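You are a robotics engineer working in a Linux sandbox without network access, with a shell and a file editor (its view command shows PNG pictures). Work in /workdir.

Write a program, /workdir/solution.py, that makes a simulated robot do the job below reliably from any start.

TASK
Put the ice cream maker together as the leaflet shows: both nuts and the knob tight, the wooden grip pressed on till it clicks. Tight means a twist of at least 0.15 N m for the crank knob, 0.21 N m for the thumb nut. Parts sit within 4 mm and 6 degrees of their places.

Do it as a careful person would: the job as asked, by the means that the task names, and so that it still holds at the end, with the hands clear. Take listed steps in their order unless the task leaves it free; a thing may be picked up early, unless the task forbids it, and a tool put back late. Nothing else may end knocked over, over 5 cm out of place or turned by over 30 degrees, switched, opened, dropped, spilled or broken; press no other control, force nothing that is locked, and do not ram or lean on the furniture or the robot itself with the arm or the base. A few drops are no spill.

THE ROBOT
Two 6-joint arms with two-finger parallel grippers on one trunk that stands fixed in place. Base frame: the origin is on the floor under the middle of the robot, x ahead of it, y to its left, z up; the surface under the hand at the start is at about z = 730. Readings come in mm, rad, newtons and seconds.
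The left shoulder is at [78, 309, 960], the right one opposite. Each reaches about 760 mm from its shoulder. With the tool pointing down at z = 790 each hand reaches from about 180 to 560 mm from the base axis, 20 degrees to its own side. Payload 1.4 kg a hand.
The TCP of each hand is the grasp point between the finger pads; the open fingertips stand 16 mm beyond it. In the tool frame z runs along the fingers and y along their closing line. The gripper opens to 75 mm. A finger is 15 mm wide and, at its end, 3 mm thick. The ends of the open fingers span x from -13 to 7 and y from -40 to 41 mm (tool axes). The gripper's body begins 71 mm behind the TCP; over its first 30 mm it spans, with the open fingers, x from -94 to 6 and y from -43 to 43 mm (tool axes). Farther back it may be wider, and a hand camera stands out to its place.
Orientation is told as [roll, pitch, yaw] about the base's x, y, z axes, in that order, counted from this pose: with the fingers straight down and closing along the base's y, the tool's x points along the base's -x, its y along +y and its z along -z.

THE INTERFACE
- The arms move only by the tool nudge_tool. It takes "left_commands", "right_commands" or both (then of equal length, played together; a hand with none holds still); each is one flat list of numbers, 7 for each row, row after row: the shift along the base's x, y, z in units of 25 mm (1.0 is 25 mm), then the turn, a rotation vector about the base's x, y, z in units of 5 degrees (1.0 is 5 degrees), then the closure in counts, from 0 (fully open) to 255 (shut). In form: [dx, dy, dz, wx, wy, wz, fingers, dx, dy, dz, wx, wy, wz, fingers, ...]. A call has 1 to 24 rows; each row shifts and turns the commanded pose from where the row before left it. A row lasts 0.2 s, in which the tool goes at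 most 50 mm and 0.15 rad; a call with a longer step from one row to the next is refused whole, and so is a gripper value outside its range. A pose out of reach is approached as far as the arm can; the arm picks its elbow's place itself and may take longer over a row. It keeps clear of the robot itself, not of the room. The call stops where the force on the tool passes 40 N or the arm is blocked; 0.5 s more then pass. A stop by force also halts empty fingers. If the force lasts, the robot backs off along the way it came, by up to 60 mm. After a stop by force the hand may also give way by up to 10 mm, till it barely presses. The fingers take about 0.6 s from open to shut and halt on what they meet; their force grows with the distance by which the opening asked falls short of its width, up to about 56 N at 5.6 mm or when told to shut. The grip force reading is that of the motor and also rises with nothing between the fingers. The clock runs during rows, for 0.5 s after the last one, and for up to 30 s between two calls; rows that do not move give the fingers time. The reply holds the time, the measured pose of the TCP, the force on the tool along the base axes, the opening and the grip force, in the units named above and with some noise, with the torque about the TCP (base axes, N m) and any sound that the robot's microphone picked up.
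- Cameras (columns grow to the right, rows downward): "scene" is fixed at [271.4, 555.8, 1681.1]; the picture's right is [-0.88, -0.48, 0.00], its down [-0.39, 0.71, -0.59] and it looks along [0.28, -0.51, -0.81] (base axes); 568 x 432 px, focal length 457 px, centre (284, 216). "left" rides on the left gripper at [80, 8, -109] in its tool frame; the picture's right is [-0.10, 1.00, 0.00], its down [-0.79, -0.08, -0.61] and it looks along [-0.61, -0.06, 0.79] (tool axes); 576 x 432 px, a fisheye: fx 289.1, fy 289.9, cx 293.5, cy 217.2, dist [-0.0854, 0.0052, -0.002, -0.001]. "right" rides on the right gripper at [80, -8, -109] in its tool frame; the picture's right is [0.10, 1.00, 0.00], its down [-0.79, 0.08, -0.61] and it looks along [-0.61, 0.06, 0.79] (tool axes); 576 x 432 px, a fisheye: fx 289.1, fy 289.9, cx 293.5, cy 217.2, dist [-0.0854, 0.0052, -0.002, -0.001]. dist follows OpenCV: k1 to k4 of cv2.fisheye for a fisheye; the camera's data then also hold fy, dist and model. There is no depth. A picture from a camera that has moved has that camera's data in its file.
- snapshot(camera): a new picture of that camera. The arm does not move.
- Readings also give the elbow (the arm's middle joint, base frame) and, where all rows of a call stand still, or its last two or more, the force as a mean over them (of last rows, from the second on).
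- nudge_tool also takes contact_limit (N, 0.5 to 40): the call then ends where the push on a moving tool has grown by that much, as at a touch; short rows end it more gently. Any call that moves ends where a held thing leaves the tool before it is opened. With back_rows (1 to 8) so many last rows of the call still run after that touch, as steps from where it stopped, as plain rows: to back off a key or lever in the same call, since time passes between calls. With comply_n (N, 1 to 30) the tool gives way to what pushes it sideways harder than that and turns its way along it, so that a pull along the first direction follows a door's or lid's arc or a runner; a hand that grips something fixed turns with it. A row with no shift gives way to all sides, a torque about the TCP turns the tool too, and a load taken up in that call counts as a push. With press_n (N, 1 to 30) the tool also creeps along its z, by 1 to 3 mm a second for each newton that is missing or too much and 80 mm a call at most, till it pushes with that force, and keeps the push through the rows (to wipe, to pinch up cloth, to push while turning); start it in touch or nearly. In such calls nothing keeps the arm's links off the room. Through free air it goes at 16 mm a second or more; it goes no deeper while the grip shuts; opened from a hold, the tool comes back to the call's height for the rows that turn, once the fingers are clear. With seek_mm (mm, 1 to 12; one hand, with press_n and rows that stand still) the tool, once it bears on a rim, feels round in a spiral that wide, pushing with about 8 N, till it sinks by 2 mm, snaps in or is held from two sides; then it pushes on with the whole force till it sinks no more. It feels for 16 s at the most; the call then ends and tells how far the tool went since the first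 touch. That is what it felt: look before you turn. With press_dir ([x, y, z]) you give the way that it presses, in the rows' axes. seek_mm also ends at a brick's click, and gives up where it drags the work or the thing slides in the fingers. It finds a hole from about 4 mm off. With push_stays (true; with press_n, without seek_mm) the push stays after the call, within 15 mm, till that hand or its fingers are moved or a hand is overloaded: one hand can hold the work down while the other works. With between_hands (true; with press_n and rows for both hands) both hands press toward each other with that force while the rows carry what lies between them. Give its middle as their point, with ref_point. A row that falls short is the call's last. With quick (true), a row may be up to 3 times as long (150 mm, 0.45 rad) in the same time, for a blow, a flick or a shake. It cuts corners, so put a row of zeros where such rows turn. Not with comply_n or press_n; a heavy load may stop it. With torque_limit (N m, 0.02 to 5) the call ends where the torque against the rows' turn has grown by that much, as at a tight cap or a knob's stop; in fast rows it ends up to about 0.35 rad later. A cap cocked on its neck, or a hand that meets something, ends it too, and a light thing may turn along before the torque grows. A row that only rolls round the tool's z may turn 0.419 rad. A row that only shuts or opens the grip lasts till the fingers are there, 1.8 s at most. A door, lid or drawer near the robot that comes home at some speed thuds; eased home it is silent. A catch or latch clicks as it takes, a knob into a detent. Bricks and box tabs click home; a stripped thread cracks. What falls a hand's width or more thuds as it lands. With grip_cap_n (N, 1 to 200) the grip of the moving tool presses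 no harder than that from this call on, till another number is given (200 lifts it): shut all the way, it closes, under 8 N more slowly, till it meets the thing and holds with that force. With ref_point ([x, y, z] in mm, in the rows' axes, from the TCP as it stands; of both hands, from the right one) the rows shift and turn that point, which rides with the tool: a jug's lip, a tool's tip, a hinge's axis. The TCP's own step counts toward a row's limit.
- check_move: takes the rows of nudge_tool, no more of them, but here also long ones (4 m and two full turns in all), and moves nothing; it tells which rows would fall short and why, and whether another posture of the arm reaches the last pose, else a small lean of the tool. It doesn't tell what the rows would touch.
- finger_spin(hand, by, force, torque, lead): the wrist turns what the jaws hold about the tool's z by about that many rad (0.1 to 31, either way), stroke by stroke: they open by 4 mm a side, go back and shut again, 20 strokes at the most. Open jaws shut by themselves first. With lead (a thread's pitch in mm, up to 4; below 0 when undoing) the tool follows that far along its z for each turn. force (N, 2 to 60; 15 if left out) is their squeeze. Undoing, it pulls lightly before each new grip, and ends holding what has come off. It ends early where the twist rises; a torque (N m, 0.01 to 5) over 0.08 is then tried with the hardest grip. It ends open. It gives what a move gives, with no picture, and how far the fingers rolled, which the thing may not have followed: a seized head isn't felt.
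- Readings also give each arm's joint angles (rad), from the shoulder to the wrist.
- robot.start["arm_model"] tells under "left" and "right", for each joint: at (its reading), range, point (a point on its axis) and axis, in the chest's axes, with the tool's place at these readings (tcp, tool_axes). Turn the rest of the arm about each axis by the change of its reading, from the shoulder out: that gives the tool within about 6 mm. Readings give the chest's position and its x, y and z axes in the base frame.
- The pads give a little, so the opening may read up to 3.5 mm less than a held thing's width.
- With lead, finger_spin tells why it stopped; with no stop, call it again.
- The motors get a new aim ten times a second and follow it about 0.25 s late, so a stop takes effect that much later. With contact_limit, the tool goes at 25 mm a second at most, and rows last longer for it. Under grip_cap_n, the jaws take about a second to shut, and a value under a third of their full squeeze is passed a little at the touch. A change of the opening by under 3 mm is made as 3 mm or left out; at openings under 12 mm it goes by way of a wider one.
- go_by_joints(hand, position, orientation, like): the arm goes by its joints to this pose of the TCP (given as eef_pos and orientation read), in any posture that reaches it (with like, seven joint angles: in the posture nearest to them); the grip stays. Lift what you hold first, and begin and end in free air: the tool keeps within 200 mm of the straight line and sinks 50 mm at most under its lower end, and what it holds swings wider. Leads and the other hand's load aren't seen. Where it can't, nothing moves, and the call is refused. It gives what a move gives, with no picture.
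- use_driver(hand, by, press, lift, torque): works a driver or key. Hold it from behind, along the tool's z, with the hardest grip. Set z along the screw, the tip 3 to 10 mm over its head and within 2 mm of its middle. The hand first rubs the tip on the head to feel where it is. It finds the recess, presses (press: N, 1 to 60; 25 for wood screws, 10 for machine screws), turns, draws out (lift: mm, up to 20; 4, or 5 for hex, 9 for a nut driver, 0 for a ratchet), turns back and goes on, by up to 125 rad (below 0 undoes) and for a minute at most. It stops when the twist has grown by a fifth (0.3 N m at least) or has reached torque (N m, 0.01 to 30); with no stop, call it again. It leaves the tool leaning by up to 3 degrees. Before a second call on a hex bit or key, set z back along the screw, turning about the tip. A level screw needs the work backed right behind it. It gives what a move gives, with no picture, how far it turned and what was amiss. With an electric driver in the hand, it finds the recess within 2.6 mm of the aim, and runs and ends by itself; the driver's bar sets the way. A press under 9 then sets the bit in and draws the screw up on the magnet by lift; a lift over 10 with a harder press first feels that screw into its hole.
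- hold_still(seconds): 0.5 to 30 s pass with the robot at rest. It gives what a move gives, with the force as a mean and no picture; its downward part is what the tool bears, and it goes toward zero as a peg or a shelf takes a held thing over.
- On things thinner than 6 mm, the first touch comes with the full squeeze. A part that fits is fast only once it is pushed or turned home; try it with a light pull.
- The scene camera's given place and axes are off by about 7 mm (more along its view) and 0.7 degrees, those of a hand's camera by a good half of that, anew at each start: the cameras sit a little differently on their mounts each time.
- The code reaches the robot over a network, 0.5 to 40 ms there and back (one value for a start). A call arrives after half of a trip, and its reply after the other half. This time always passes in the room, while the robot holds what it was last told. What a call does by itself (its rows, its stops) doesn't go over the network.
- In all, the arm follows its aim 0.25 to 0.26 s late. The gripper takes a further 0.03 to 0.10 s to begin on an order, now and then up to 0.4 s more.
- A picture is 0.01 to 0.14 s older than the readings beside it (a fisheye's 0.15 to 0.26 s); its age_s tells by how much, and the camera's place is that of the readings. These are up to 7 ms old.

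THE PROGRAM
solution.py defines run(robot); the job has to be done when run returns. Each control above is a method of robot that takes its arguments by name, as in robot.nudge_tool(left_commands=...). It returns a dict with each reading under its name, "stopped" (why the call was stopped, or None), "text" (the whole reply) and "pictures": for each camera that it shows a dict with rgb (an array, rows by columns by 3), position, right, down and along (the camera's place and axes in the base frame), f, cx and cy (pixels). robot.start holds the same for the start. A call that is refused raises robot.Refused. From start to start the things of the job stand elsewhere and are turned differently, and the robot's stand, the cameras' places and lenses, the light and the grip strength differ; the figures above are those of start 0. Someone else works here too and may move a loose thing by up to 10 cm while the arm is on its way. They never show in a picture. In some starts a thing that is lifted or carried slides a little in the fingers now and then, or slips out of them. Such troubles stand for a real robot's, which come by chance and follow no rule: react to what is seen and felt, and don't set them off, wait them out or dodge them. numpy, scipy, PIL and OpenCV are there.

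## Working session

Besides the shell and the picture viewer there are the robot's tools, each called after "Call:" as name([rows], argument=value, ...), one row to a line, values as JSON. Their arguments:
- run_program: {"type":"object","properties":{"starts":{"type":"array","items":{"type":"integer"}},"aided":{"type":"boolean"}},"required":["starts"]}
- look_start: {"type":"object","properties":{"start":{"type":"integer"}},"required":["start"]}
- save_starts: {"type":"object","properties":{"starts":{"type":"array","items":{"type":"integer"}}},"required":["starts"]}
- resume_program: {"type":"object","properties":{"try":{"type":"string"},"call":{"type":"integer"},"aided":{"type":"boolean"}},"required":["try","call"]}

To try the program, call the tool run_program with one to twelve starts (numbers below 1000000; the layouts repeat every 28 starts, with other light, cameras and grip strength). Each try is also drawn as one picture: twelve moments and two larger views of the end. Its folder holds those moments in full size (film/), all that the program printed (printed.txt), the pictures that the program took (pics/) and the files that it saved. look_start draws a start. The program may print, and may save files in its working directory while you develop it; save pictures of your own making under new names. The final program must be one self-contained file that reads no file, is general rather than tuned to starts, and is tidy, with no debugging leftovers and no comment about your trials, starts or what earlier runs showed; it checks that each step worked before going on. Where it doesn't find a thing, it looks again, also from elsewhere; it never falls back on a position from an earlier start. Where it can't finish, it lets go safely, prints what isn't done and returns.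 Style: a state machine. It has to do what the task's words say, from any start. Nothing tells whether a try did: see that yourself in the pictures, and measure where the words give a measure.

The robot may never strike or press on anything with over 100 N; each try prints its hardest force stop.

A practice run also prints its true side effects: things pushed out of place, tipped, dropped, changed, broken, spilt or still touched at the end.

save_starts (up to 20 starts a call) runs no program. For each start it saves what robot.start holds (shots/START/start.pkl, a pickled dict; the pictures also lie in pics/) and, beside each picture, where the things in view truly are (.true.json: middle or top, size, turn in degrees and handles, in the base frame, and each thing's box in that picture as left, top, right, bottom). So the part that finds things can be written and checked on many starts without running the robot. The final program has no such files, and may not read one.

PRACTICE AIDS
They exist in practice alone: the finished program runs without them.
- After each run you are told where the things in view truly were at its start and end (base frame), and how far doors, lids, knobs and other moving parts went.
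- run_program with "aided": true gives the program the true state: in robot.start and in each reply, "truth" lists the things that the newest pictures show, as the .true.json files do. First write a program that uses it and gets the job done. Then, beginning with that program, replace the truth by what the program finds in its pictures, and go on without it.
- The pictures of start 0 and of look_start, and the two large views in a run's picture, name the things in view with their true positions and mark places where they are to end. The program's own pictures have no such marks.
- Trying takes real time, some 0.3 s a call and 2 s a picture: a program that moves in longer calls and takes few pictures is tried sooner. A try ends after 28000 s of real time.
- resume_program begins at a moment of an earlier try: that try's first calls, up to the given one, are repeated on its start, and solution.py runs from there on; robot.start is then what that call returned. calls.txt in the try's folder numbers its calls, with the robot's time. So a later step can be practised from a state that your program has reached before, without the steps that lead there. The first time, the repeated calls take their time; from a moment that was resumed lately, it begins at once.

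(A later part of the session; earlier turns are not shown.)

```bash
cd /workdir && cat dev/src/70_world.py; cat dev/b.sh; ls runs | tail -20
```

```text
# ------------------------------------------------------------------- world

@dataclass(eq=False)
class Part:
    """A part and its pose in the frame of its carrier: a hand, another part or none.

    It is unsure till a close look has shown which way up it lies. Its false_finds
    are places at which such a look has not shown it.
    """
    shape: Shape
    local: np.ndarray
    carrier: object = None
    fitted: bool = False
    lost: bool = False
    unsure: bool = False
    false_finds: list = field(default_factory=list)

    @property
    def pose(self):
        return self.local if self.carrier is None else self.carrier.pose @ self.local

    def put(self, T, carrier):
        self.carrier = carrier
        self.local = T if carrier is None else inverse(carrier.pose) @ T

    @property
    def skin(self):
        return apply(self.pose, self.shape.mesh.skin(4))

    @property
    def middle(self):
        return apply(self.pose, self.shape.middle)

    @property
    def stance(self):
        return stance_of(self.shape, self.pose)

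    @property
    def has_fallen(self):
        return self.stance is not self.shape


def balls(points, radius):
    return np.column_stack([points, np.full(len(points), radius)])


@lru_cache(None)
def hand_balls(opening):
    """The hand, its camera and its wrist as balls in the tool frame."""
    return np.vstack([balls(fingers(opening).skin(6), 4), balls(PALM.skin(14), 10),
                      [(80, 0, -112, 30), (45, 0, -110, 25), (15, 0, -100, 25), (-44, 0, -166, 48)]])


def arm_balls(arm, q, on_hand):
    """The arm at these angles as balls, with those that its hand bears."""
    T, points, _ = chain(arm.side, q)
    links = np.vstack([np.linspace(points[2], points[3], 5), points[3:5].mean(0)])
    links = apply(arm.rig.stand, np.vstack([apply(T, on_hand[:, :3]), links]))
    return np.column_stack([links, np.r_[on_hand[:, 3], [48] * 6]])


SHELL = unit(np.array([way for way in itertools.product((-1.0, 0, 1), repeat=3) if any(way)]))


def skin_of(body):
    """Points on the surface of these balls."""
    big = body[body[:, 3] > 10]
    return np.vstack([body[:, :3], (big[:, None, :3] + big[:, None, 3:] * SHELL).reshape(-1, 3)])


def arm_skin(arm, q):
    upper_arm = balls(apply(arm.rig.stand, np.linspace(*chain(arm.side, q)[1][1:3], 5)), 48)
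    return skin_of(np.vstack([upper_arm, arm_balls(arm, q, hand_balls(round(arm.opening)))]))


class Space:
    """The room that one arm has to move in, with its fingers and its load."""

    def __init__(self, arm, points, opening, load=None):
        self.arm, self.tree = arm, cKDTree(points, balanced_tree=False)
        self.on_hand = hand_balls(round(opening))
        if load is not None:
            self.on_hand = np.vstack([self.on_hand, balls(apply(load.local, load.shape.mesh.skin(9)), 4)])

    def clearance(self, q):
        """The gap to the nearest thing. Fingers and load may come down to the table.

        The robot keeps clear of its own body by what its motors read, so that gap counts too.
        """
        arm = self.arm
        body = arm_balls(arm, q, self.on_hand)
        gaps = body[:, 2] - TABLE
        gaps[(body[:, 3] < 5) & (gaps > 2)] += 20
        to_body = body_gaps(apply(inverse(arm.rig.stand), body[:, :3]))
        if (to_body - body[:, 3]).min() < 60:
            as_read = arm_balls(arm, arm.motors_for(q), self.on_hand)[:, :3]
            to_body = np.minimum(to_body + 5, body_gaps(apply(inverse(arm.rig.stand), as_read)))
        gaps = np.minimum(gaps, to_body)
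        for chosen, reach in ((body[:, 3] <= 10, 42), (body[:, 3] > 10, 80)):
            distances = self.tree.query(body[chosen, :3], distance_upper_bound=reach)[0]
            gaps[chosen] = np.minimum(gaps[chosen], distances)
        return min((gaps - body[:, 3]).min(), 32)

    def station(self, choices):
        """Of these rows of tool poses, the one that suits the arm best: its cost and its index."""
        ranked, best = [], (np.inf, None)
        for index, poses in enumerate(choices):
            angles = list(itertools.takewhile(lambda q: q is not None, (
                self.arm.angles_for(T, 2 * DEG) for T in poses)))
            if len(angles) == len(poses):
                tight = max(0, 1 - min(map(self.arm.leeway, angles)) / (14 * DEG))
                ranked.append((2 * tight ** 2 + 0.2 * angles[0][5] ** 2, index, angles))
        for cost, index, angles in sorted(ranked):
            if cost >= best[0]:
                break
            gap = min(map(self.clearance, angles))
            if gap > 0:
                best = min(best, (cost + 3 * max(0, 1 - gap / 15) ** 2, index))
        return best

    def lowest(self, q):
        return apply(self.arm.pose_at(q), self.on_hand[:, :3])[:, 2].min()

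    def vias(self, start, goal, count=160):
        """Joint angles strewn above and around the direct way."""
        arm, chance = self.arm, np.random.default_rng(0)
        low, high = sorted(arm.pose_at(q)[2, 3] for q in (start, goal))
        for size in np.linspace(0, 1, count) ** 1.5:
            T = arm.pose_at(start + np.clip(chance.uniform(-0.5, 1.5), 0, 1) * (goal - start))
            shift = chance.normal(0, 130 * size, 3)
            shift[2] = chance.uniform(low, max(high + 60, TABLE + 400)) - T[2, 3]
            via = arm.angles_for(arm.within_reach(moved(T, shift)))
            if via is not None:
                yield via

    def path(self, goal, dread):
        """The joint angles that lead to the goal at the least cost, clear of everything.

        The cost is the way's length, weighted by the function dread of the tool's place.
        The gap to other things may be narrow at the two ends only.
        """
        ends, vias = [self.arm.joints, goal], list(self.vias(self.arm.joints, goal))
        places, gaps = np.array([self.arm.pose_at(q)[:3, 3] for q in ends]), vec(*map(self.clearance, ends))
        floor = min(TABLE + 40, *[self.lowest(q) - 3 for q in ends])

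        def is_free(q):
            needed = min(margin, *gaps - 3 + margin / 120 * length(places - self.arm.pose_at(q)[:3, 3]))
            return self.clearance(q) >= needed and self.lowest(q) > floor

        @lru_cache(None)
        def is_open(a, b, margin):
            count = int(spans[a, b] / 20) + 1
            shares = (np.random.default_rng(0).permutation(count) + 0.5) / count
            return all(is_free(nodes[a] + share * (nodes[b] - nodes[a])) for share in shares)

        for margin in (24, 15, 7):
            nodes = np.array([*ends, *filter(is_free, vias)])
            spans = abs(nodes[:, None] - nodes) @ vec(500, 500, 450, 280, 200, 130)
            points = np.array([self.arm.pose_at(q)[:3, 3] for q in nodes])
            costs = (80 + spans) * sum(dread(points[:, None] * share + points * (1 - share)) for share in (0.2, 0.5, 0.8))
            for _ in range(1500):
                before, route = dijkstra(costs, indices=1, return_predecessors=True)[1], [0]
                while route[-1] > 1 or route == [0]:
                    route.append(before[route[-1]])
                if route[-1] < 0:
                    break
                shut = next((leg for leg in zip(route, route[1:]) if not is_open(*sorted(leg), margin)), None)
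                if shut is None:
                    return nodes[route[1:]]
                costs[shut] = costs[shut[::-1]] = np.inf
        raise Setback(f"the {self.arm.name} arm finds no free way")


class World:
    """What is known of the table, the parts and the other things in the room."""

    def __init__(self, rig):
        self.rig, self.parts = rig, []
        self.table, self.clutter = None, np.zeros((0, 3))

    def part(self, shape):
        return next(part for part in self.parts if part.shape is shape)

    def load_of(self, arm):
        return next((part for part in self.parts if part.carrier is arm), None)

    def scenery(self, *but):
        gone = [*but, *(self.assembly() if self.part(TUB).lost else [])]
        return [(part.shape.mesh, part.pose) for part in self.parts if part not in gone and not part.lost]

    def loose(self):
        return [part for part in self.parts if part.carrier is None and part.shape is not TUB]

    def assembly(self):
        return [part for part in self.parts if part.carrier is self.part(TUB) or part.shape is TUB]

    def without(self, parts):
        """The world as it would be without these parts."""
        world, parts = copy(self), list(parts)
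        world.parts = [part for part in self.parts if part not in parts]
        return world

    def obstacles(self, *but):
        points = [part.skin for part in self.parts if part not in but]
        return np.vstack([*points, skin_of(balls(self.clutter, 35))])

    def space(self, arm, opening, but=(), more=()):
        """The room for this arm and its load among the things, and among more points."""
        load = self.load_of(arm)
        return Space(arm, np.vstack([self.obstacles(load, *but), *more]), opening, None if load in but else load)

    def on_table(self, points):
        """How far these points lie within the table's edge."""
        inside = TABLE_TOP.mesh.vertices.max(0) - abs(apply(inverse(self.table), points))
        return inside[..., :2].min(-1)

    def peril(self, points):
        """How bad it would be to lose a thing at these points: worse from high up and near the table's edge."""
        return 1 + (points[..., 2] - TABLE) / 40 * np.interp(self.on_table(points), (0, 200), (3, 1))

    def level(self, plane, pictures):
        """Changes the base frame so that this pose's plane becomes the table top."""
        change = upright((*plane[:2, 3], TABLE), yaw_of(plane)) @ inverse(plane)
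        self.rig.stand = change @ self.rig.stand
        self.table, self.clutter = change @ self.table, apply(change, self.clutter)
        for picture in pictures:
            picture.tool, picture.camera = change @ picture.tool, change @ picture.camera
        for part in self.parts:
            part.local = change @ part.local

    def find_table(self, pictures):
        _, T = next(Overview(pictures, [], (-150, -900), (1400, 1100), 8).candidates(TABLE_TOP, 1))
        result = fit(TABLE_TOP.mesh, T, spread(6, 6, 1, 0.7), pictures)
        if result.support < 0.25:
            raise Setback("the table is not found")
        self.table = result.pose
        self.level(self.table, pictures)

    def miss_parts(self, pictures):
        """Notes which things on the table are no longer where they were."""
        for part in self.parts:
            if part.carrier is None and not part.lost:
                scenery = self.scenery(part)
                views = views_of(part.shape, part.pose, pictures, scenery, 6)
                result = fit(part.shape.mesh, part.pose, spread(3, 2, 0.3, 3), views, scenery)
                part.lost = len(views) > 2 and result.support < 0.25

    def find_parts(self, pictures, after_fall=False):
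        """Seeks the lost parts on the table."""
        corners = apply(self.table, TABLE_TOP.mesh.vertices)[:, :2]
        overview = Overview(pictures, self.scenery(), np.maximum(corners.min(0), (100, -750)),
                            np.minimum(corners.max(0), (950, 850)))
        for part in filter(lambda part: part.lost, self.parts):
            shape, taken = part.shape, [T[:3, 3] for _, T in self.scenery()] + part.false_finds
            T = overview.find(shape.stances if after_fall else [shape], self.scenery(), taken)
            if T is not None and shape is TUB:
                T = max(turns(T, TUB.period), key=lambda T: T[:3, 0] @ part.pose[:3, 0])
            if T is not None:
                part.put(T, None)
                part.lost, part.unsure = False, after_fall and bool(shape.falls)

    def level_on_parts(self, pictures):
        """Takes the plane that the parts stand on for the table top."""
        found = [part for part in self.parts if not part.lost]
        feet = np.array([(part.pose @ inverse(part.shape.rest))[:3, 3] for part in found])
        middle = feet.mean(0)
        level, height = (feet - middle)[:, :2], (feet - middle)[:, 2]
        slope = np.linalg.solve(level.T @ level + 200 ** 2 * np.eye(2), level.T @ height)
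        self.level(pose(middle, rot((slope[1], -slope[0], 0))), pictures)
        over = self.clutter[(self.clutter[:, 2] > TABLE + 15) & (length(self.clutter - middle) < 1200)]
        self.clutter = over[cKDTree(np.vstack([part.skin for part in found])).query(over)[0] > 25]
#!/bin/bash
cd /workdir; cat dev/src/*.py dev/wrap.py "$@" > solution.py; python3 -m py_compile solution.py && wc -l solution.py
041_start1
042_start1
043_start1
044_start11
044_start14
044_start19
044_start4
044_start5
044_start9
045_start5
046_start5
047_start5
048_start5
049_start5
050_start12
050_start13
050_start15
050_start16
050_start17
050_start18
```

```bash
cd /workdir && cat dev/ed.py | head -30; cat dev/m.py | head -60; grep -n "Setback\|slipped" runs/050_start15/printed.txt
```

```text
import glob
def _f(f): return glob.glob(f'/workdir/dev/src/{f}*')[0] if f[0].isdigit() else '/workdir/dev/'+f
def sub(f,a,b):
    f=_f(f); s=open(f).read(); assert s.count(a)==1,(f,s.count(a),a); open(f,'w').write(s.replace(a,b))
def cut(f,a,b,new):
    f=_f(f); s=open(f).read(); assert s.count(a)==1,(f,s.count(a),a); i=s.index(a); j=s.index(b,i+1) if b else len(s); open(f,'w').write(s[:i]+new+s[j:])
"""m.py run [from call] [to call] [-r keep rolls] [-t keep tub sightings]: compact notes"""
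import sys,re,glob
a=[x for x in sys.argv[1:] if not x.startswith('-')]; d=sorted(glob.glob(f'/workdir/runs/{a[0]}*'),key=len)[0]
lo=int(a[1]) if len(a)>1 else 0; hi=int(a[2]) if len(a)>2 else 1e9; rolls=[]
def flush():
    global rolls
    if len(rolls)>5 and '-r' not in sys.argv: print(rolls[0]); print(f'   ..{len(rolls)-4} rolls'); print(*rolls[-3:],sep='\n')
    elif rolls: print(*rolls,sep='\n')
    rolls=[]
for l in open(d+'/notes.txt'):
    m=re.match(r'\[(\d+) \d+s\](.*)',l)
    if not m: print(l.rstrip()[:200]); continue
    n=int(m[1]); t=re.sub(r'\s+',' ',m[2]).replace('[ ','[').replace(' ]',']').strip()
    t=re.sub(r'-?0\.(?=[ \]])','0',t).replace('the commanded pose is now the measured one','').replace('thumb nut','nut')
    if not lo<=n<=hi: continue
    if '-s' in sys.argv and t.startswith(('see','lower','roll','RELEASE','PLAN','INSERT','PUT_DOWN','SCREW','RECOVER','CHECK')) and 'NONE' not in t: continue
    if t.startswith('see tub') and 'NONE' not in t and '-t' not in sys.argv: continue
    if t.startswith('roll'): rolls.append(f'{n} {t}'); continue
    flush(); print(n,t[:170])
flush()
1:calls 1660 wall 4574 cpu 230 fitted 10 lost thumb nut (array([415., -78., 740.]), 0) true ([390.0, 135.0, 928.0], 0) ([420.0, -84.0, 737.0], 0) Setback: the crank does not go home. Setback: the tub is not where it was. lost tub (array([394., 251., 831.]), 0) true ([407.0, 243.0, 830.0], 0) Setback: the right arm did not get through (out of reach).
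```

```bash
cd /workdir && cat dev/wrap.py; cat dev/lib.py
```

```text
# ======== dev wrapper ========
import pickle as _pickle, time as _time, traceback as _tb, os as _os, builtins as _bi
np.set_printoptions(precision=2, suppress=True, linewidth=200)
class Recorder:
    def __init__(s, robot):
        s._r = robot; s.start = robot.start; s.Refused = robot.Refused; s.n = 0; s.log = []; s.truth = None; s.pics = 0; s.wall = 0; s.t = 0
    def __getattr__(s, name):
        def call(**kw):
            s.n += 1; t0 = _time.time()
            r = getattr(s._r, name)(**kw); s.wall += _time.time() - t0
            e = {k: v for k, v in r.items() if k != 'pictures'}; s.t = r.get('time', s.t)
            if name == 'snapshot':
                s.pics += 1; s.truth = r.get('truth')
                e['shot'] = {k: v for k, v in r['pictures'][kw['camera']].items() if k != 'rgb'}
            else:
                e.pop('truth', None)
                odd = [l for l in r['text'].split('\n') if (l.split(':')[0] not in r or 'reach' in l or 'heard' in l) and 'joints allow' not in l and l.strip()]
                if odd: note('  TEXT', *odd)
            s.log.append((s.n, name, kw, e))
            return r
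        return call
PICS = []; DEV = {}
def note(*a):
    R = DEV['R']; open('notes.txt', 'a').write(' '.join([f'[{R.n} {R.t:.0f}s]', *[f'{x:.2f}' if isinstance(x, (float, np.floating)) else str(x) for x in a]]) + '\n')
def print(*a): note('PRINT', *a)
_look = Arm.look
def _parts(w):
    ix = lambda c: None if c is None else c.name if isinstance(c, Arm) else w.parts.index(c)
    return [(p.shape.name, p.local, ix(p.carrier), p.pose) for p in w.parts]
def _logged_look(self, *a, **k):
    p = _look(self, *a, **k); R = self.rig.robot
    p.n = R.n; p.truth = R.truth
    PICS.append(dict(n=R.n, k=R.pics, side=p.side, joints=p.joints, opening=p.opening, tool=p.tool, camera=p.camera, truth=R.truth, shot=R.log[-1][3]['shot'], parts=_parts(DEV['job'].world), fits=[]))
    return p
Arm.look = _logged_look
_fit = fit
def _name(mesh): return ([s.name for s in globals().values() if isinstance(s, Shape) and s.mesh is mesh] + ['tub'])[0]
def fit(mesh, prior, doubt, pictures, scenery=()):
    r = _fit(mesh, prior, doubt, pictures, scenery)
    if len(PICS) > DEV['survey'] and len(pictures) < 4: PICS[-1]['fits'].append((_name(mesh), prior, r.pose, r.support, r.count))
    return r
_sighting = sighting
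def sighting(mesh, prior, doubt, picture, scenery, guesses=()):
    n = len(PICS[-1]['fits']); T = _sighting(mesh, prior, doubt, picture, scenery, guesses); F = PICS[-1]['fits'][n:]
    F = F[:1] + sorted(F[1:], key=lambda f: f[3])[-1:]
    if T is not None: PICS[-1]['fits'].append((_name(mesh), prior, T, 0, 0))
    s, t = difference(F[-1][2] if T is None else T, prior)
    note('  see', _name(mesh), *['%.2f/%d' % f[3:] for f in F], s.round(1), (t / DEG).round(1), 'NONE' if T is None else ''); return T
_lower = lower
def lower(arm, way, height, push=4.0):
    n = DEV['R'].n; h0 = arm.pose[2, 3] - way(0)[2, 3]; left = _lower(arm, way, height, push); s, t = difference(arm.pose, way(left))
    note(' lower from %.1f to %.1f (%.1f) in' % (h0, left, height), DEV['R'].n - n, s[:2].round(1), (t / DEG).round(1)); return left
_roll = Screwing.roll
def _logged_roll(self, end, way=None, push=0.0, speed=1.0, **o):
    r = _roll(self, end, way, push, speed, **o); s, t = difference(self.arm.pose, (way or self.at)(self.angle))
    note('  roll %.0f at %.0f h %.1f Tz %.2f' % (end / DEG, self.angle / DEG, self.height, self.arm.torque[2]), s.round(1), 'w', self.arm.opening, 'STOP' if r else ''); return r
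Screwing.roll = _logged_roll
def checkpoint(job, state):
    world, rig = job.world, job.rig; R = rig.robot
    if not R.log or R.log[-1][1] == 'snapshot': rig.call('hold_still', seconds=0.5)
    t = job.transfer; own = {k: v for k, v in job.__dict__.items() if k not in ('rig', 'world', 'site', 'transfer', 'part')}
    S = dict(n=R.n, stand=rig.stand, table=world.table, clutter=world.clutter, parts=_parts(world), flags=[(p.fitted, p.lost, p.unsure) for p in world.parts], state=state, own=_pickle.dumps(own) if _plain(own) else None,
             site=job.site and (job.site.arm.name, job.site.pose, job.site.reached), transfer=t and (world.parts.index(t.part), t.arm.name, (t.grasp.tool, t.grasp.width, t.grasp.cost), t.pick, t.drop, t.seats), ends=t and (None, t.end), part=job.part and world.parts.index(job.part),
             arms=[{k: v for k, v in a.__dict__.items() if k != 'rig'} for a in rig.arms])
    _pickle.dump(S, open(f'state_{R.n}.pkl', 'wb')); _pickle.dump(dict(log=R.log, pics=PICS), open('rec.pkl', 'wb'))
def _plain(x):
    try: _pickle.dumps(x); return True
    except Exception: return False
def restore(world, path, job=None):
    S = _pickle.load(open(path, 'rb')); rig = world.rig; rig.robot.n = S['n']; rig.stand = S['stand']; world.table = S['table']; world.clutter = S['clutter']
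    for a, d in zip(rig.arms, S['arms']): a.__dict__.update(d); a.take_readings(); a.held_width = d.get('held_width', a.opening)
    shapes = {s.name: s for s in globals().values() if isinstance(s, Shape)}
    world.parts = [Part(shapes[n], L) for n, L, c, _ in S['parts']]
    for p, (_, _, c, _) in zip(world.parts, S['parts']): p.carrier = None if c is None else world.parts[c] if isinstance(c, int) else rig.arms[c == 'right']
    for p, f in zip(world.parts, S.get('flags', [])): p.fitted, p.lost, p.unsure = (*f, False)[:3]
    if job and S.get('site'): job.site = Site(rig.arms[S['site'][0] == 'right'], *S['site'][1:])
    if job and S.get('transfer'): t = S['transfer']; job.transfer = Transfer(world.parts[t[0]], rig.arms[t[1] == 'right'], Grasp(*t[2]), *t[3:]); job.transfer.end = S['ends'][1]; job.part = world.parts[S.get('part') or t[0]]
    if job and S.get('own'): job.__dict__.update(_pickle.loads(S['own']))
    return S.get('state', 'PLAN')
def _wrap_state(name):
    method = getattr(Job, name.lower())
    def wrapped(self):
        t = self.transfer
        if name != 'SURVEY' and (DEV['R'].log or name != DEV.get('first')): checkpoint(self, name)
        note(name, *(['%s %s lean %.0f' % (t.part.shape.name, t.arm.name, 180 - tilt_of(t.pick) / DEG), t.pick[:2, 3].round(), '->', t.drop[:2, 3].round()] if t and name in ('FETCH', 'DRAG') else []))
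        if name == 'PLAN' and self.part and self.part.fitted: truth_rel(self.world, self.part)
        if DEV.get('until') and DEV['until'](self, name): return State.END
        lost = [p for p in self.world.parts if p.lost]
        try:
            try: return method(self)
            finally:
                if name == 'SEARCH': truth_lost(lost)
                if name == 'INSPECT': truth_lost([self.part], 4)
        except Setback: note('  at', *[f'{f.name}:{f.lineno}' for f in _tb.extract_tb(_sys.exc_info()[2])[1:]]); raise
    setattr(Job, name.lower(), wrapped)
import sys as _sys
for _s in State:
    if _s is not State.END: _wrap_state(_s.name)
def run(robot):
    R = DEV['R'] = Recorder(robot); t0 = _time.time(); c0 = _time.process_time(); job = DEV['job'] = Job(R); DEV['survey'] = 20
    try:
        state = 'SURVEY'
        if robot.start['time'] > 1:
            state = DEV['first'] = restore(job.world, RESUME(robot.start), job); DEV['survey'] = 0
        job.run(State[DEV.get('force', state)])
    except Exception: _bi.print(_tb.format_exc()[-700:]); note(_tb.format_exc())
    _pickle.dump(dict(log=R.log, pics=PICS), open('rec.pkl', 'wb'))
    _bi.print('calls', R.n, 'wall %.0f cpu %.0f' % (_time.time() - t0, _time.process_time() - c0), 'fitted', sum(p.fitted for p in job.world.parts), *[l.split('PRINT')[1].strip()[:110] for l in open('notes.txt') if 'PRINT' in l][-5:])
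def RESUME(start):
    """the saved state whose joints are those of this moment"""
    import glob
    q = np.r_[np.delete(start['left_joint angles'], 2), np.delete(start['right_joint angles'], 2)]; best = (9, None)
    for f in sorted(glob.glob(f'/workdir/runs/{DEV.get("from", "")}*/state_*.pkl')):
        S = _pickle.load(open(f, 'rb')); d = abs(np.r_[S['arms'][0]['motors'], S['arms'][1]['motors']] - q).max()
        if d < best[0] + 1e-9: best = (d, f)
    note('RESUME', *best); return best[1]
TRUE = {'wooden tub': 100.5, 'cream can': 72.5, 'dasher': 112, 'can lid': 14, 'top frame': 14, 'thumb nut': 7, 'white bushing': 4.5, 'crank': 18, 'crank knob': 9.5, 'wooden grip': 26}
def truth_rel(world, part):
    tr = DEV['R'].truth or []; tub = [t for t in tr if t['name'] == 'wooden tub']
    if not tub: return
    T = upright((*tub[0]['centre'][:2], 730), tub[0]['yaw'] * DEG)
    for t in tr:
        c = apply(inverse(T), t['centre'])
        if t['name'] in TRUE and part.shape.name in t['name'] and length(c[:2]) < 130:
            note('   truth', t['name'], (c - (0, 0, TRUE[t['name']])).round(1), 'yaw', round(t['yaw'] - tub[0]['yaw'], 1), 'tilt', t.get('tilt'))

def truth_lost(lost, n=20):
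    for p in lost:
        T = {(t['name'], tuple(t['centre'])): t for e in PICS[-n:] for t in e['truth'] or [] if p.shape.name in t['name'] and t['name'] in TRUE}
        print('lost', p.shape.name, 'no' if p.lost else (p.middle.round(), round(tilt_of(p.pose) / DEG)), 'true', *[(t['centre'], t.get('tilt')) for t in T.values()])
"""dev helpers: loads the final-code modules and adds drawing / parameter fitting"""
import pickle,glob,sys,time,json,os
import numpy as np
for _f in sorted(glob.glob('/workdir/dev/src/*.py')): exec(compile(open(_f).read(),_f,'exec'))
np.set_printoptions(precision=2,suppress=True,linewidth=220)
SIDE={'left':1,'right':-1}
def montage(ims,cols):
    h=max(i.shape[0] for i in ims); w=max(i.shape[1] for i in ims)
    rows=(len(ims)+cols-1)//cols
    M=np.zeros((rows*h,cols*w,3),np.uint8)
    for k,i in enumerate(ims): M[k//cols*h:k//cols*h+i.shape[0],k%cols*w:k%cols*w+i.shape[1]]=i
    return M
def draw(pic,items,scenery=(),size=420,centre=None,half=None,gamma=0.7,fingers=True,label='',step=1,cols=None):
    tr=[]
    for mesh,T in items:
        oth=[(m,t) for m,t in items if m is not mesh or t is not T]
        tr.append(Trace(mesh,T,pic,[*scenery,*oth,*(pic.hand(mesh) if fingers else [])],1500).pixels)
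    P=np.vstack(tr) if tr else np.zeros((0,2))
    if centre is None:
        if len(P)==0: centre,half=vec(288,216),288
        else: centre=(P.min(0)+P.max(0))/2; half=half or (P.max(0)-P.min(0)).max()/2*1.15+8
    s=size/(2*half); A=np.array([[s,0,size/2-s*centre[0]],[0,s,size/2-s*centre[1]]])
    im=cv2.warpAffine((255*(pic.rgb[:,:,::-1]/255)**gamma).astype(np.uint8),A,(size,size),flags=cv2.INTER_CUBIC)
    for k,p in enumerate(tr):
        for u in (p@A[:,:2].T+A[:,2])[::step]: cv2.circle(im,tuple((u*16).round().astype(int)),12,(cols or [(255,0,255),(255,255,0),(0,255,255),(255,80,0)])[k%len(cols or 'abcd')],-1,cv2.LINE_AA,4)
    cv2.putText(im,label,(3,14),0,0.45,(0,255,255),1)
    return im
def show(ims,cols=4,name='a'): cv2.imwrite(f'/workdir/v/{name}.png',montage(ims,cols))
def fitparams(build,P,sig,obs,poses,doubts,reaches=(5,4,3,2.5,2,2,2),scen=None,picdoubt=None):
    """build(P,k)->Mesh for observation k; obs: list of (picture, pose index); poses fitted too"""
    names=list(sig); P=dict(P); P0=dict(P); n=len(names); pri=list(poses); poses=list(poses); m=len(poses)
    for reach in reaches:
        cache={}; Js=[];PL=[];ST=[]
        for k,(pic,g) in enumerate(obs):
            key=round(pic.opening) if build.__code__.co_argcount>1 else 0
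            if key not in cache:
                b=(lambda p:build(p,pic)) if build.__code__.co_argcount>1 else build
                M=b(P); cache[key]=M,np.array([(b({**P,a:P[a]+0.01}).vertices-M.vertices)/0.01 for a in names])
            M,dV=cache[key]; T=poses[g]
            t=Trace(M,T,pic,(scen(k,poses) if scen else pic.hand()),900)
            if len(t.pixels)<4: continue
            X=apply(inverse(T),t.points); a,b=M.vertices[M.edges[:,0]],M.vertices[M.edges[:,1]]
            u=np.clip(((X[:,None]-a)*(b-a)).sum(-1)/((b-a)**2).sum(-1),0,1); e=length(a+u[...,None]*(b-a)-X[:,None]).argmin(1); u=u[np.arange(len(e)),e][:,None]
            D=(dV[:,M.edges[e,0]]*(1-u)+dV[:,M.edges[e,1]]*u)@T[:3,:3].T
            J=np.zeros((len(X),n+6*m)); J[:,:n]=np.einsum('pni,ni->np',D,t.rates[:,:3]); J[:,n+6*g:n+6*g+6]=t.rates
            pl,st=t.peaks(reach); Js.append(J);PL.append(pl);ST.append(st)
        J,pl,st=map(np.vstack,(Js,PL,ST)); import scipy.linalg as sl
        K=sl.block_diag(np.diag([1/sig[a]**2 for a in names]),*[np.linalg.inv(d) for d in doubts])
        gone=np.r_[[P[a]-P0[a] for a in names],np.concatenate([np.concatenate(difference(a,b)) for a,b in zip(poses,pri)])]; x=np.zeros(len(K)); r=np.arange(len(J))
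        for w in np.geomspace(reach/2,max(reach/4,0.6),6):
            lk=st*np.exp(-0.5*((pl-(J@x)[:,None])/w)**2); b=lk.argmax(1); W=J.T*lk[r,b]; H=K+W@J; x=np.linalg.solve(H,W@pl[r,b]-K@gone)
        for i,a in enumerate(names): P[a]+=x[i]
        poses=[moved(T,x[n+6*g:][:3],x[n+6*g:][3:6]) for g,T in enumerate(poses)]
    sd=np.sqrt(np.diag(np.linalg.inv(H)))
    print('support %.2f'%lk.max(1).mean(),' '.join(f'{a}={P[a]:.2f}({sd[i]:.2f})' for i,a in enumerate(names)))
    return P,poses
def old_dataset(run,cache=True):
    f=f'/workdir/runs/{run}/cal.pkl'
    L=[l for l in pickle.load(open(f'/workdir/runs/{run}/log.pkl','rb')) if l['hand']!='scene' and l['tag']!='hand']
    P=[]; truth={}
    for l in L:
        h=l['hand']; s=SIDE[h]; R=l['read']
        q=inverse_kinematics(s,pose(R[h+'_eef_pos'],Rotation.from_euler('xyz',R[h+'_orientation']).as_matrix()@FINGERS_DOWN))
        q=(q+np.delete(R[h+'_joint angles'],2))/2
        qc=inverse_kinematics(s,pose(*l['cmd'][h])) if 'cmd' in l else None
        q=q+sag(s,q,(q-qc) if qc is not None else np.zeros(6)); T=forward(s,q)
        P.append(Picture(l['pic']['rgb'],Lens(l['pic']),s,q,R[h+'_gripper_width'],T,T@nominal_mount(s))); P[-1].tag=l['tag']
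        for t in l['truth'] or []: truth.setdefault((t['name'],tuple(np.round(np.array(t['centre'])/30))),t)
    if cache and os.path.exists(f): res,C=pickle.load(open(f,'rb'))
    else:
        res=calibrate(P); C=[(p.tool,p.camera) for p in P]; pickle.dump((res,C),open(f,'wb'))
    for p,(a,b) in zip(P,C): p.tool,p.camera=a,b
    return P,list(truth.values()),res
def load(run):
    d=sorted(glob.glob(f'/workdir/runs/{run}*'),key=len)[0]; R=pickle.load(open(d+'/rec.pkl','rb'))
    F=sorted((f for f in glob.glob(d+'/pics/*.png') if not os.path.basename(f).startswith('000')),key=lambda f:int(os.path.basename(f).split('_')[0]))
    F=F[len(F)-len(R['pics']):]; P=[]
    for e,f in zip(R['pics'],F):
        rgb=cv2.imread(f)[:,:,::-1].copy(); p=Picture(rgb,Lens({**e['shot'],'rgb':rgb}),e['side'],e['joints'],e['opening'],e['tool'],e['camera']); p.n=e['n']; p.truth=e['truth']; P.append(p)
    return P,R,d
def survey(run,cache=True):
    P,R,d=load(run); P=P[:20]; f=d+'/cal.pkl'; truth={}
    for p in P:
        for t in p.truth or []: truth.setdefault((t['name'],tuple(t['centre'])),t)
    if cache and os.path.exists(f): res,C=pickle.load(open(f,'rb'))
    else:
        res=calibrate(P); C=[(p.tool,p.camera) for p in P]; pickle.dump((res,C),open(f,'wb'))
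    for p,(a,b) in zip(P,C): p.tool,p.camera=a,b
    return P,list(truth.values()),res
def tpose(t):
    T=upright((*t['centre'][:2],TABLE),t['yaw']*DEG); return T
def planeview(pic,T,origin,ux,uy,rx,ry,res,grid=10,gamma=0.7):
    xs=np.arange(rx[0],rx[1],res); ys=np.arange(ry[1],ry[0],-res)
    X=vec(*origin)+xs[None,:,None]*vec(*ux)+ys[:,None,None]*vec(*uy)
    im=cv2.remap((255*(pic.rgb[:,:,::-1]/255)**gamma).astype(np.uint8),pic.project(apply(T,X)).astype(np.float32),None,cv2.INTER_CUBIC)
    for x in range(int(np.ceil(rx[0]/grid)*grid),int(rx[1]),grid):
        u=int((x-rx[0])/res); cv2.putText(im,str(x),(u-8,10),0,0.3,(0,0,255),1)
        for y in range(int(np.ceil(ry[0]/grid)*grid),int(ry[1]),grid): cv2.circle(im,(u,int((ry[1]-y)/res)),1,(255,0,255),-1)
    for y in range(int(np.ceil(ry[0]/grid)*grid),int(ry[1]),grid): cv2.putText(im,str(y),(0,int((ry[1]-y)/res)+3),0,0.3,(0,0,255),1)
    return im
def sideview(pic,T,at,rx,rz,res,grid=10):
    e=apply(inverse(T),pic.eye)-vec(*at); u=unit(np.cross(UP,e)); return planeview(pic,T,at,u,UP,rx,rz,res,grid)
_BUSH=Mesh(lathe((15,0),(15,9),(7,9),(7,0),hollow=True))
def to_truth(P,truth):
    """moves the pictures of a dataset into the truth's frame (yaw and shift from bushing and can)"""
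    A=[];B=[]
    for t in truth:
        m={'cream can':Mesh(lathe((50,0),(50,140),(48.5,140),(48.5,2))),'white bushing':_BUSH}.get(t['name'])
        if m is None: continue
        T=tpose(t); c=vec(*t['centre']); pics=sorted([p for p in P if p.sees(c[None],p.hand())[0]],key=lambda p:length(p.eye-c))[:12]
        r=max((fit(m,moved(T,(dx,dy,-4)),spread(6,4),pics) for dx in (-12,0,12) for dy in (-14,0,14)),key=lambda r:r.support)
        A.append(r.pose[:3,3]); B.append(T[:3,3])
        if m is _BUSH: k=len(A)-1
    a=wrap(bearing(B[1]-B[0])-bearing(A[1]-A[0])); G=pose(B[k]-rot_z(a)@A[k],rot_z(a))
    return G
def in_truth(run):
    P,truth,res=survey(run) if run[:3]>'011' else old_dataset(run); f=glob.glob(f'/workdir/runs/{run}')[0]+'/G.pkl'
    if not os.path.exists(f): pickle.dump(to_truth(P,truth),open(f,'wb'))
    G=pickle.load(open(f,'rb'))
    for p in P: p.tool,p.camera=G@p.tool,G@p.camera
    return P,truth,G
class _Rb:
    Refused=RuntimeError
    def __init__(s,start): s.start=start; s.n=0
def world_at(run,n):
    d=sorted(glob.glob(f'/workdir/runs/{run}*'),key=len)[0]; R=pickle.load(open(d+'/rec.pkl','rb'))
    e=[l[3] for l in R['log'] if l[0]<=n and 'left_eef_pos' in l[3]][-1]
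    w=World(Rig(_Rb(e))); g=dict(globals()); src=open('/workdir/dev/wrap.py').read(); g['_pickle']=pickle
    exec(src[src.index('def restore'):src.index('def _wrap_state')],g); g['restore'](w,f'{d}/state_{n}.pkl'); return w
SH={s.name:s for s in list(globals().values()) if isinstance(s,Shape)}
def pic_at(run,n):
    P,R,d=load(run); k=[i for i,p in enumerate(P) if p.n>=n][0]; p=P[k]; p.e=R['pics'][k]; return p
def shot(run,n,names=None,over=True,**kw):
    """picture n with the fits made in it (or the believed poses of the named parts)"""
    p=pic_at(run,n); F={f[0]:f[2] for f in p.e['fits']}
    items=[(SH[a].mesh,T) for a,T in F.items() if not names or a in names]+[(SH[a].mesh,T) for a,_,_,T in p.e['parts'] if names and a in names and a not in F]
    if 'at' in kw:
        nm,pt=kw.pop('at'); T=F.get(nm,[T for a,_,_,T in p.e['parts'] if a==nm][0]); kw['centre']=p.project(apply(T,pt))
    return draw(p,items if over else [],label=f'{n}',**kw)
def replay(run,side='left',aim0=None):
    """motor angles, aims (by summing the rows), wrench for each call"""
    d=sorted(glob.glob(f'/workdir/runs/{run}*'),key=len)[0]; R=pickle.load(open(d+'/rec.pkl','rb')); out=[]; s=SIDE[side]; C=None if aim0 is None else forward(s,aim0)
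    for n,name,kw,e in R['log']:
        if 'left_eef_pos' not in e: continue
        a=Rig(_Rb(e)).arms[side=='right']
        if name=='nudge_tool' and side+'_commands' in kw and C is not None:
            for r in np.reshape(kw[side+'_commands'],(-1,7)): C=moved(C,r[:3]*25,r[3:6]*5*DEG)
        if C is None or e['stopped'] or 'press_n' in kw: C=forward(s,a.motors)
        out.append((n,name,a.motors,inverse_kinematics(s,C),np.r_[a.force,a.torque],e))
    return out
TRUE_NAME={'wooden tub':'tub','cream can':'can','dasher':'dasher','can lid':'lid','top frame':'top frame','thumb nut':'thumb nut','white bushing':'bushing','crank':'crank','crank knob':'knob','wooden grip':'wooden grip'}
def truths(s):
    th={}
    for k in (s%28,s%28+28):
        for f in glob.glob(f'/workdir/shots/{k}/pics/000_*.true.json'):
            for t in json.load(open(f))['things']:
                if not any(o['name']==t['name'] and length(vec(*o['centre'])-t['centre'])<15 for o in th.values()): th[len(th)]=t
    return list(th.values())
def topview(w,extra=(),scale=0.5,label=''):
    im=np.full((int(900*scale),int(1500*scale),3),255,np.uint8); px=lambda P:np.int32(np.c_[(850-P[:,1])*scale,(900-P[:,0])*scale])
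    cv2.polylines(im,[px(apply(w.table,TABLE_TOP.mesh.vertices[4:8]))],True,(150,150,150))
    for p in w.parts:
        for u in px(p.skin[::3]): cv2.circle(im,tuple(u),0,(200,80,0))
    for u in px(w.clutter): cv2.circle(im,tuple(u),1,(0,160,0))
    for s in (1,-1):
        for r in (5,340,488): cv2.circle(im,tuple(px(arm_base(s)[None])[0]),int(r*scale),(200,200,200))
    for shape,T in extra:
        for u in px(apply(T,shape.mesh.skin(4))[::3]): cv2.circle(im,tuple(u),0,(0,0,255))
    cv2.putText(im,label,(3,14),0,0.5,(0,0,0),1); return im
def srun(s): return [os.path.basename(d) for d in sorted(glob.glob(f'/workdir/runs/03[01]_start{s}')+glob.glob(f'/workdir/runs/029_start{s}'))][-1]
def states(run):
    d=sorted(glob.glob(f'/workdir/runs/{run}*'),key=len)[0]; return sorted(int(f.split('_')[-1][:-4]) for f in glob.glob(d+'/state_*.pkl'))
def load_range(run,lo,hi):
    d=sorted(glob.glob(f'/workdir/runs/{run}*'),key=len)[0]; R=pickle.load(open(d+'/rec.pkl','rb'))
    F=sorted((f for f in glob.glob(d+'/pics/*.png') if not os.path.basename(f).startswith('000')),key=lambda f:int(os.path.basename(f).split('_')[0]))
    F=F[len(F)-len(R['pics']):]; P=[]
    for e,f in zip(R['pics'],F):
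        if not lo<=e['n']<=hi: continue
        rgb=cv2.imread(f)[:,:,::-1].copy(); p=Picture(rgb,Lens({**e['shot'],'rgb':rgb}),e['side'],e['joints'],e['opening'],e['tool'],e['camera']); p.n=e['n']; p.truth=e['truth']; p.e=e; P.append(p)
    return P
```

```bash
cd /workdir && python3 dev/m.py 050_start15 940 1330 | cut -c1-130 | head -170
```

```text
941 roll 44 at 45 h 0.2 Tz -0.02 [-4.2 -2.2 -1.8] w 44.20
949 roll 41 at 43 h 0.2 Tz 0.23 [0.2 -1.5 0.6] w 26.20
950 roll 38 at 41 h 0.2 Tz 0.36 [-0.3 -1.4 0.9] w 26.20
951 roll 35 at 38 h 0.2 Tz 0.32 [0.1 -1.4 0.7] w 26.20
952 roll 32 at 36 h 0.2 Tz 0.44 [-0.4 -1.4 0.8] w 26.40
956 CHECK
958 see nut 0.57/100 [1.5 0.2 0.6] [0.1 0.2 0]
959 PLAN
959 truth nut [-108.3 0.1 191.] yaw -155.00 tilt 0
959 truth nut [107.4 -0.2 191.] yaw 70.00 tilt 0
959 FETCH bushing left lean 30 [583. 5.] -> [388. 256.]
962 see bushing 0.76/123 [1.8 -1.5 3.] [-0.1 -0.1 0]
968 see bushing 0.60/115 [0.7 -0.3 -0.1] [0.8 0.7 0]
969 INSERT
972 see bushing 0.61/114 [0.2 -0.1 -0.1] [-0.3 -0.2 0]
972 see dasher 0.35/65 0.36/66 [0 0.1 0] [-0.1 0 -0.2]
975 see bushing 0.63/114 [0.1 -0.2 0] [-0.3 -0.2 0]
975 see dasher 0.43/55 0.37/55 [0 0 0] [0 0 -0.5]
982 lower from 35.5 to -2.0 (0.0) in 6 [0.2 -0.5] [-0.2 0.2 -0.1]
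986 CHECK
988 see bushing 0.66/104 [0.2 -0.1 0.3] [0.1 -0.2 0]
989 PLAN
989 truth white bushing [-1.1 0.8 208.5] yaw -137.00 tilt 0
989 FETCH crank left lean 10 [274. -32.] -> [389. 250]
992 see crank 0.50/286 0.58/295 [1. -1.8 1.3] [0.1 -0.4 -0.1]
999 see crank 0.55/453 [0.4 -0.3 2.1] [-0.3 0.2 0.2]
1000 INSERT
1005 see crank 0.48/463 0.44/443 [-1.5 -1.1 -0.3] [-0.4 0.1 -0.2]
1005 see dasher 0.00/0 0.00/0 [0 0 0] [0 0 0] NONE
1011 see crank 0.50/463 0.50/463 [-0.1 -0.1 0] [-0.1 0.1 0]
1011 see dasher 0.00/0 0.00/0 [0 0 0] [0 0 0] NONE
1017 lower from 25.8 to 23.5 (0.0) in 2 [1.2 -1.4] [-0.1 -1.5 -0.3]
1020 see crank 0.50/463 0.51/463 [0 0 0] [-0.1 0 0]
1020 see dasher 0.00/0 0.00/0 [0 0 0] [0 0 0] NONE
1027 lower from 24.2 to 13.6 (0.0) in 3 [0.3 -0.8] [-0.1 -0.8 0]
1030 see crank 0.48/467 0.47/397 [-0.7 -0.5 0.5] [-0.4 0.4 -0.1]
1030 see dasher 0.00/0 0.00/0 [0 0 0] [0 0 0] NONE
1036 lower from 18.6 to 14.0 (0.0) in 2 [-2.3 -0.9] [-0.3 -0.1 0]
1039 see crank 0.46/394 0.49/463 [0.6 0.4 -0.5] [0.2 -0.4 0]
1039 see dasher 0.00/0 0.00/0 [0 0 0] [0 0 0] NONE
1046 lower from 18.8 to 12.6 (0.0) in 3 [-1.1 -1.6] [-0.5 -0.7 -0.1]
1049 see crank 0.47/398 0.49/462 [-0.5 -0.3 0.4] [-0.3 0.3 0]
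1049 see dasher 0.00/0 0.00/0 [0 0 0] [0 0 0] NONE
1055 lower from 17.2 to 13.9 (0.0) in 2 [-3.2 -0.6] [-0.1 0.1 -0.1]
1058 see crank 0.46/399 0.48/457 [-0.2 -0.1 0.3] [-0.1 0.1 0]
1058 see dasher 0.00/0 0.00/0 [0 0 0] [0 0 0] NONE
1065 lower from 19.1 to 13.5 (0.0) in 3 [1.1 0.1] [0 -0.9 0]
1068 see crank 0.46/399 0.49/459 [0.5 0.3 -0.5] [0.3 -0.3 0]
1068 see dasher 0.00/0 0.00/0 [0 0 0] [0 0 0] NONE
1075 lower from 18.8 to 12.9 (0.0) in 3 [-2.9 -1.3] [-0.6 -0.1 -0.2]
1078 see crank 0.46/400 0.48/460 [-0.3 -0.3 0.3] [-0.2 0.2 0]
1078 see dasher 0.00/0 0.00/0 [0 0 0] [0 0 0] NONE
1084 lower from 18.4 to 13.8 (0.0) in 2 [-2.7 -0.1] [-0.1 0.1 0.1]
1087 see crank 0.46/403 0.47/464 [-0.2 -0.1 0.3] [-0.1 0.1 0]
1087 see dasher 0.00/0 0.00/0 [0 0 0] [0 0 0] NONE
1093 lower from 17.5 to 14.3 (0.0) in 2 [0.7 -0.6] [-0.2 -1.1 0]
1096 see crank 0.45/399 0.49/460 [0.7 0.4 -0.6] [0.3 -0.4 0.1]
1096 see dasher 0.00/0 0.00/0 [0 0 0] [0 0 0] NONE
1103 lower from 20.0 to 12.9 (0.0) in 3 [2.2 0.4] [-0.1 -1.1 0]
1106 see crank 0.47/395 0.48/396 [0.2 0.1 -0.3] [0.1 -0.1 0]
1106 see dasher 0.00/0 0.00/0 [0 0 0] [0 0 0] NONE
1113 lower from 18.5 to 12.3 (0.0) in 3 [-3.4 0.1] [-0.1 -0.1 0.2]
1116 see crank 0.46/398 0.47/461 [-0.2 -0.1 0.3] [0 0.1 0]
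1116 see dasher 0.00/0 0.00/0 [0 0 0] [0 0 0] NONE
1122 lower from 16.1 to 13.8 (0.0) in 2 [-2.3 -1.4] [-0.4 -0.6 -0.1]
1125 see crank 0.45/400 0.48/460 [-0.2 -0.1 0.1] [-0.1 0.2 0]
1125 see dasher 0.00/0 0.00/0 [0 0 0] [0 0 0] NONE
1131 lower from 18.9 to 14.1 (0.0) in 2 [-4.2 0.3] [-0.1 0.3 0]
1134 see crank 0.44/399 0.44/397 [0.3 0.2 -0.1] [0.2 -0.2 0]
1134 see dasher 0.00/0 0.00/0 [0 0 0] [0 0 0] NONE
1141 lower from 20.2 to 13.3 (0.0) in 3 [2.6 1.1] [0.2 -1.3 0]
1144 see crank 0.45/395 0.48/463 [0.1 0.1 -0.2] [0.1 0 0]
1144 see dasher 0.00/0 0.00/0 [0 0 0] [0 0 0] NONE
1151 lower from 18.2 to 12.8 (0.0) in 3 [-3.5 -1.4] [-0.5 -0.1 0.1]
1154 see crank 0.47/398 0.49/461 [-0.2 -0.2 0.1] [-0.2 0.2 0]
1154 see dasher 0.00/0 0.00/0 [0 0 0] [0 0 0] NONE
1160 lower from 18.3 to 14.0 (0.0) in 2 [2. 0.5] [0 -1.1 0]
1163 see crank 0.45/397 0.47/452 [0.1 0.1 -0.1] [0 -0.1 0]
1163 see dasher 0.00/0 0.00/0 [0 0 0] [0 0 0] NONE
1170 lower from 20.5 to 12.8 (0.0) in 3 [0.1 -1.7] [-0.5 -0.4 -0.3]
1173 see crank 0.47/399 0.47/396 [-0.4 -0.1 0.5] [-0.1 0.3 0]
1173 see dasher 0.00/0 0.00/0 [0 0 0] [0 0 0] NONE
1180 lower from 18.8 to 13.4 (0.0) in 3 [2. -0.1] [-0.1 -1. 0]
1183 see crank 0.46/400 0.48/461 [0.2 0.1 -0.3] [0.1 -0.1 0.1]
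1183 see dasher 0.00/0 0.00/0 [0 0 0] [0 0 0] NONE
1190 lower from 18.4 to 12.7 (0.0) in 3 [-2.2 0.3] [0 -0.3 0]
1193 see crank 0.46/399 0.47/457 [0.1 0.1 -0.2] [0 0 -0.1]
1193 see dasher 0.00/0 0.00/0 [0 0 0] [0 0 0] NONE
1200 lower from 18.8 to 13.0 (0.0) in 3 [2.9 1.9] [0.4 -1.4 0.2]
1203 see crank 0.44/397 0.44/395 [0 0 0.1] [0.1 -0.1 0]
1203 see dasher 0.00/0 0.00/0 [0 0 0] [0 0 0] NONE
1209 lower from 17.4 to 13.4 (0.0) in 2 [-3.9 -0.5] [-0.2 0 -0.2]
1212 see crank 0.47/401 0.48/463 [-0.7 -0.4 0.5] [-0.4 0.5 0]
1212 see dasher 0.00/0 0.00/0 [0 0 0] [0 0 0] NONE
1218 lower from 17.6 to 13.6 (0.0) in 2 [-3.9 -3.2] [-0.8 0.1 0]
1221 see crank 0.48/400 0.49/460 [-0.1 -0.1 0] [-0.1 0 0]
1221 see dasher 0.00/0 0.00/0 [0 0 0] [0 0 0] NONE
1228 lower from 18.7 to 13.5 (0.0) in 3 [0.6 -1.9] [-0.7 -1. -0.3]
1231 see crank 0.46/399 0.48/461 [0.5 0.1 -0.1] [0.2 -0.4 0]
1231 see dasher 0.00/0 0.00/0 [0 0 0] [0 0 0] NONE
1238 lower from 18.6 to 13.3 (0.0) in 3 [-3.1 1.1] [0.2 0.1 0.3]
1240 at insert:2435 insert:2091
1240 PRINT Setback: the crank does not go home.
1240 RECOVER
1243 PLAN
1243 PUT_DOWN
1247 see crank 0.48/395 0.53/452 [0.6 0.3 -0.7] [0.4 -0.2 -0.1]
1251 lower from 5.9 to 2.0 (-2.0) in 2 [-1.6 -0.1] [0 0.1 0.1]
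1257 see crank 0.49/297 0.56/349 [2.9 0.5 1.5] [-0.4 0.3 0.1]
1258 PLAN
1258 FETCH crank left lean 10 [340 440] -> [391. 253.]
1261 see crank 0.51/292 0.55/298 [-1.2 0.3 0] [-0.2 0.1 0.2]
1268 see crank 0.49/451 0.51/454 [-0.2 0.3 1.8] [0.5 0.2 0.7]
1269 INSERT
1273 see crank 0.45/452 0.48/460 [0 0 0.1] [0.2 0 -0.1]
1273 see dasher 0.00/0 0.00/0 [0 0 0] [0 0 0] NONE
1276 see crank 0.44/451 0.47/462 [0 0 0.1] [0 -0.2 0]
1276 see dasher 0.00/0 0.00/0 [0 0 0] [0 0 0] NONE
1286 lower from 26.1 to 1.1 (0.0) in 6 [0.4 -0.1] [-0.2 -0.2 0.1]
1290 CHECK
1292 see crank 0.47/362 0.48/353 [-2.3 -3.3 2.3] [-2.4 2.8 1.4]
1293 PLAN
1293 truth crank [-26.6 27.2 214.] yaw -226.00 tilt 10
1293 FETCH knob left lean 0 [280 80] -> [391. 251.]
1296 see knob 0.73/89 [-0.8 0.5 0] [0 -0.1 0]
1303 see knob 0.71/83 [-0.7 0.8 0.8] [-0.3 -0.3 0]
1304 INSERT
1308 see knob 0.59/84 [0.1 -0.6 -0.9] [-0.4 -0.1 0]
1312 see knob 0.58/82 [0 0.1 -0.3] [-0.3 -0.1 0]
1319 lower from 14.4 to 9.1 (8.6) in 3 [0.2 -0.7] [0.1 -0.5 -0.1]
1322 see knob 0.60/82 [0 0.1 -0.2] [-0.1 0 0]
1327 lower from 15.4 to 10.4 (8.2) in 3 [-0.8 0] [0.1 -0.1 -0.1]
1330 see knob 0.58/82 [0 0 -0.1] [-0.2 -0.1 0]
```

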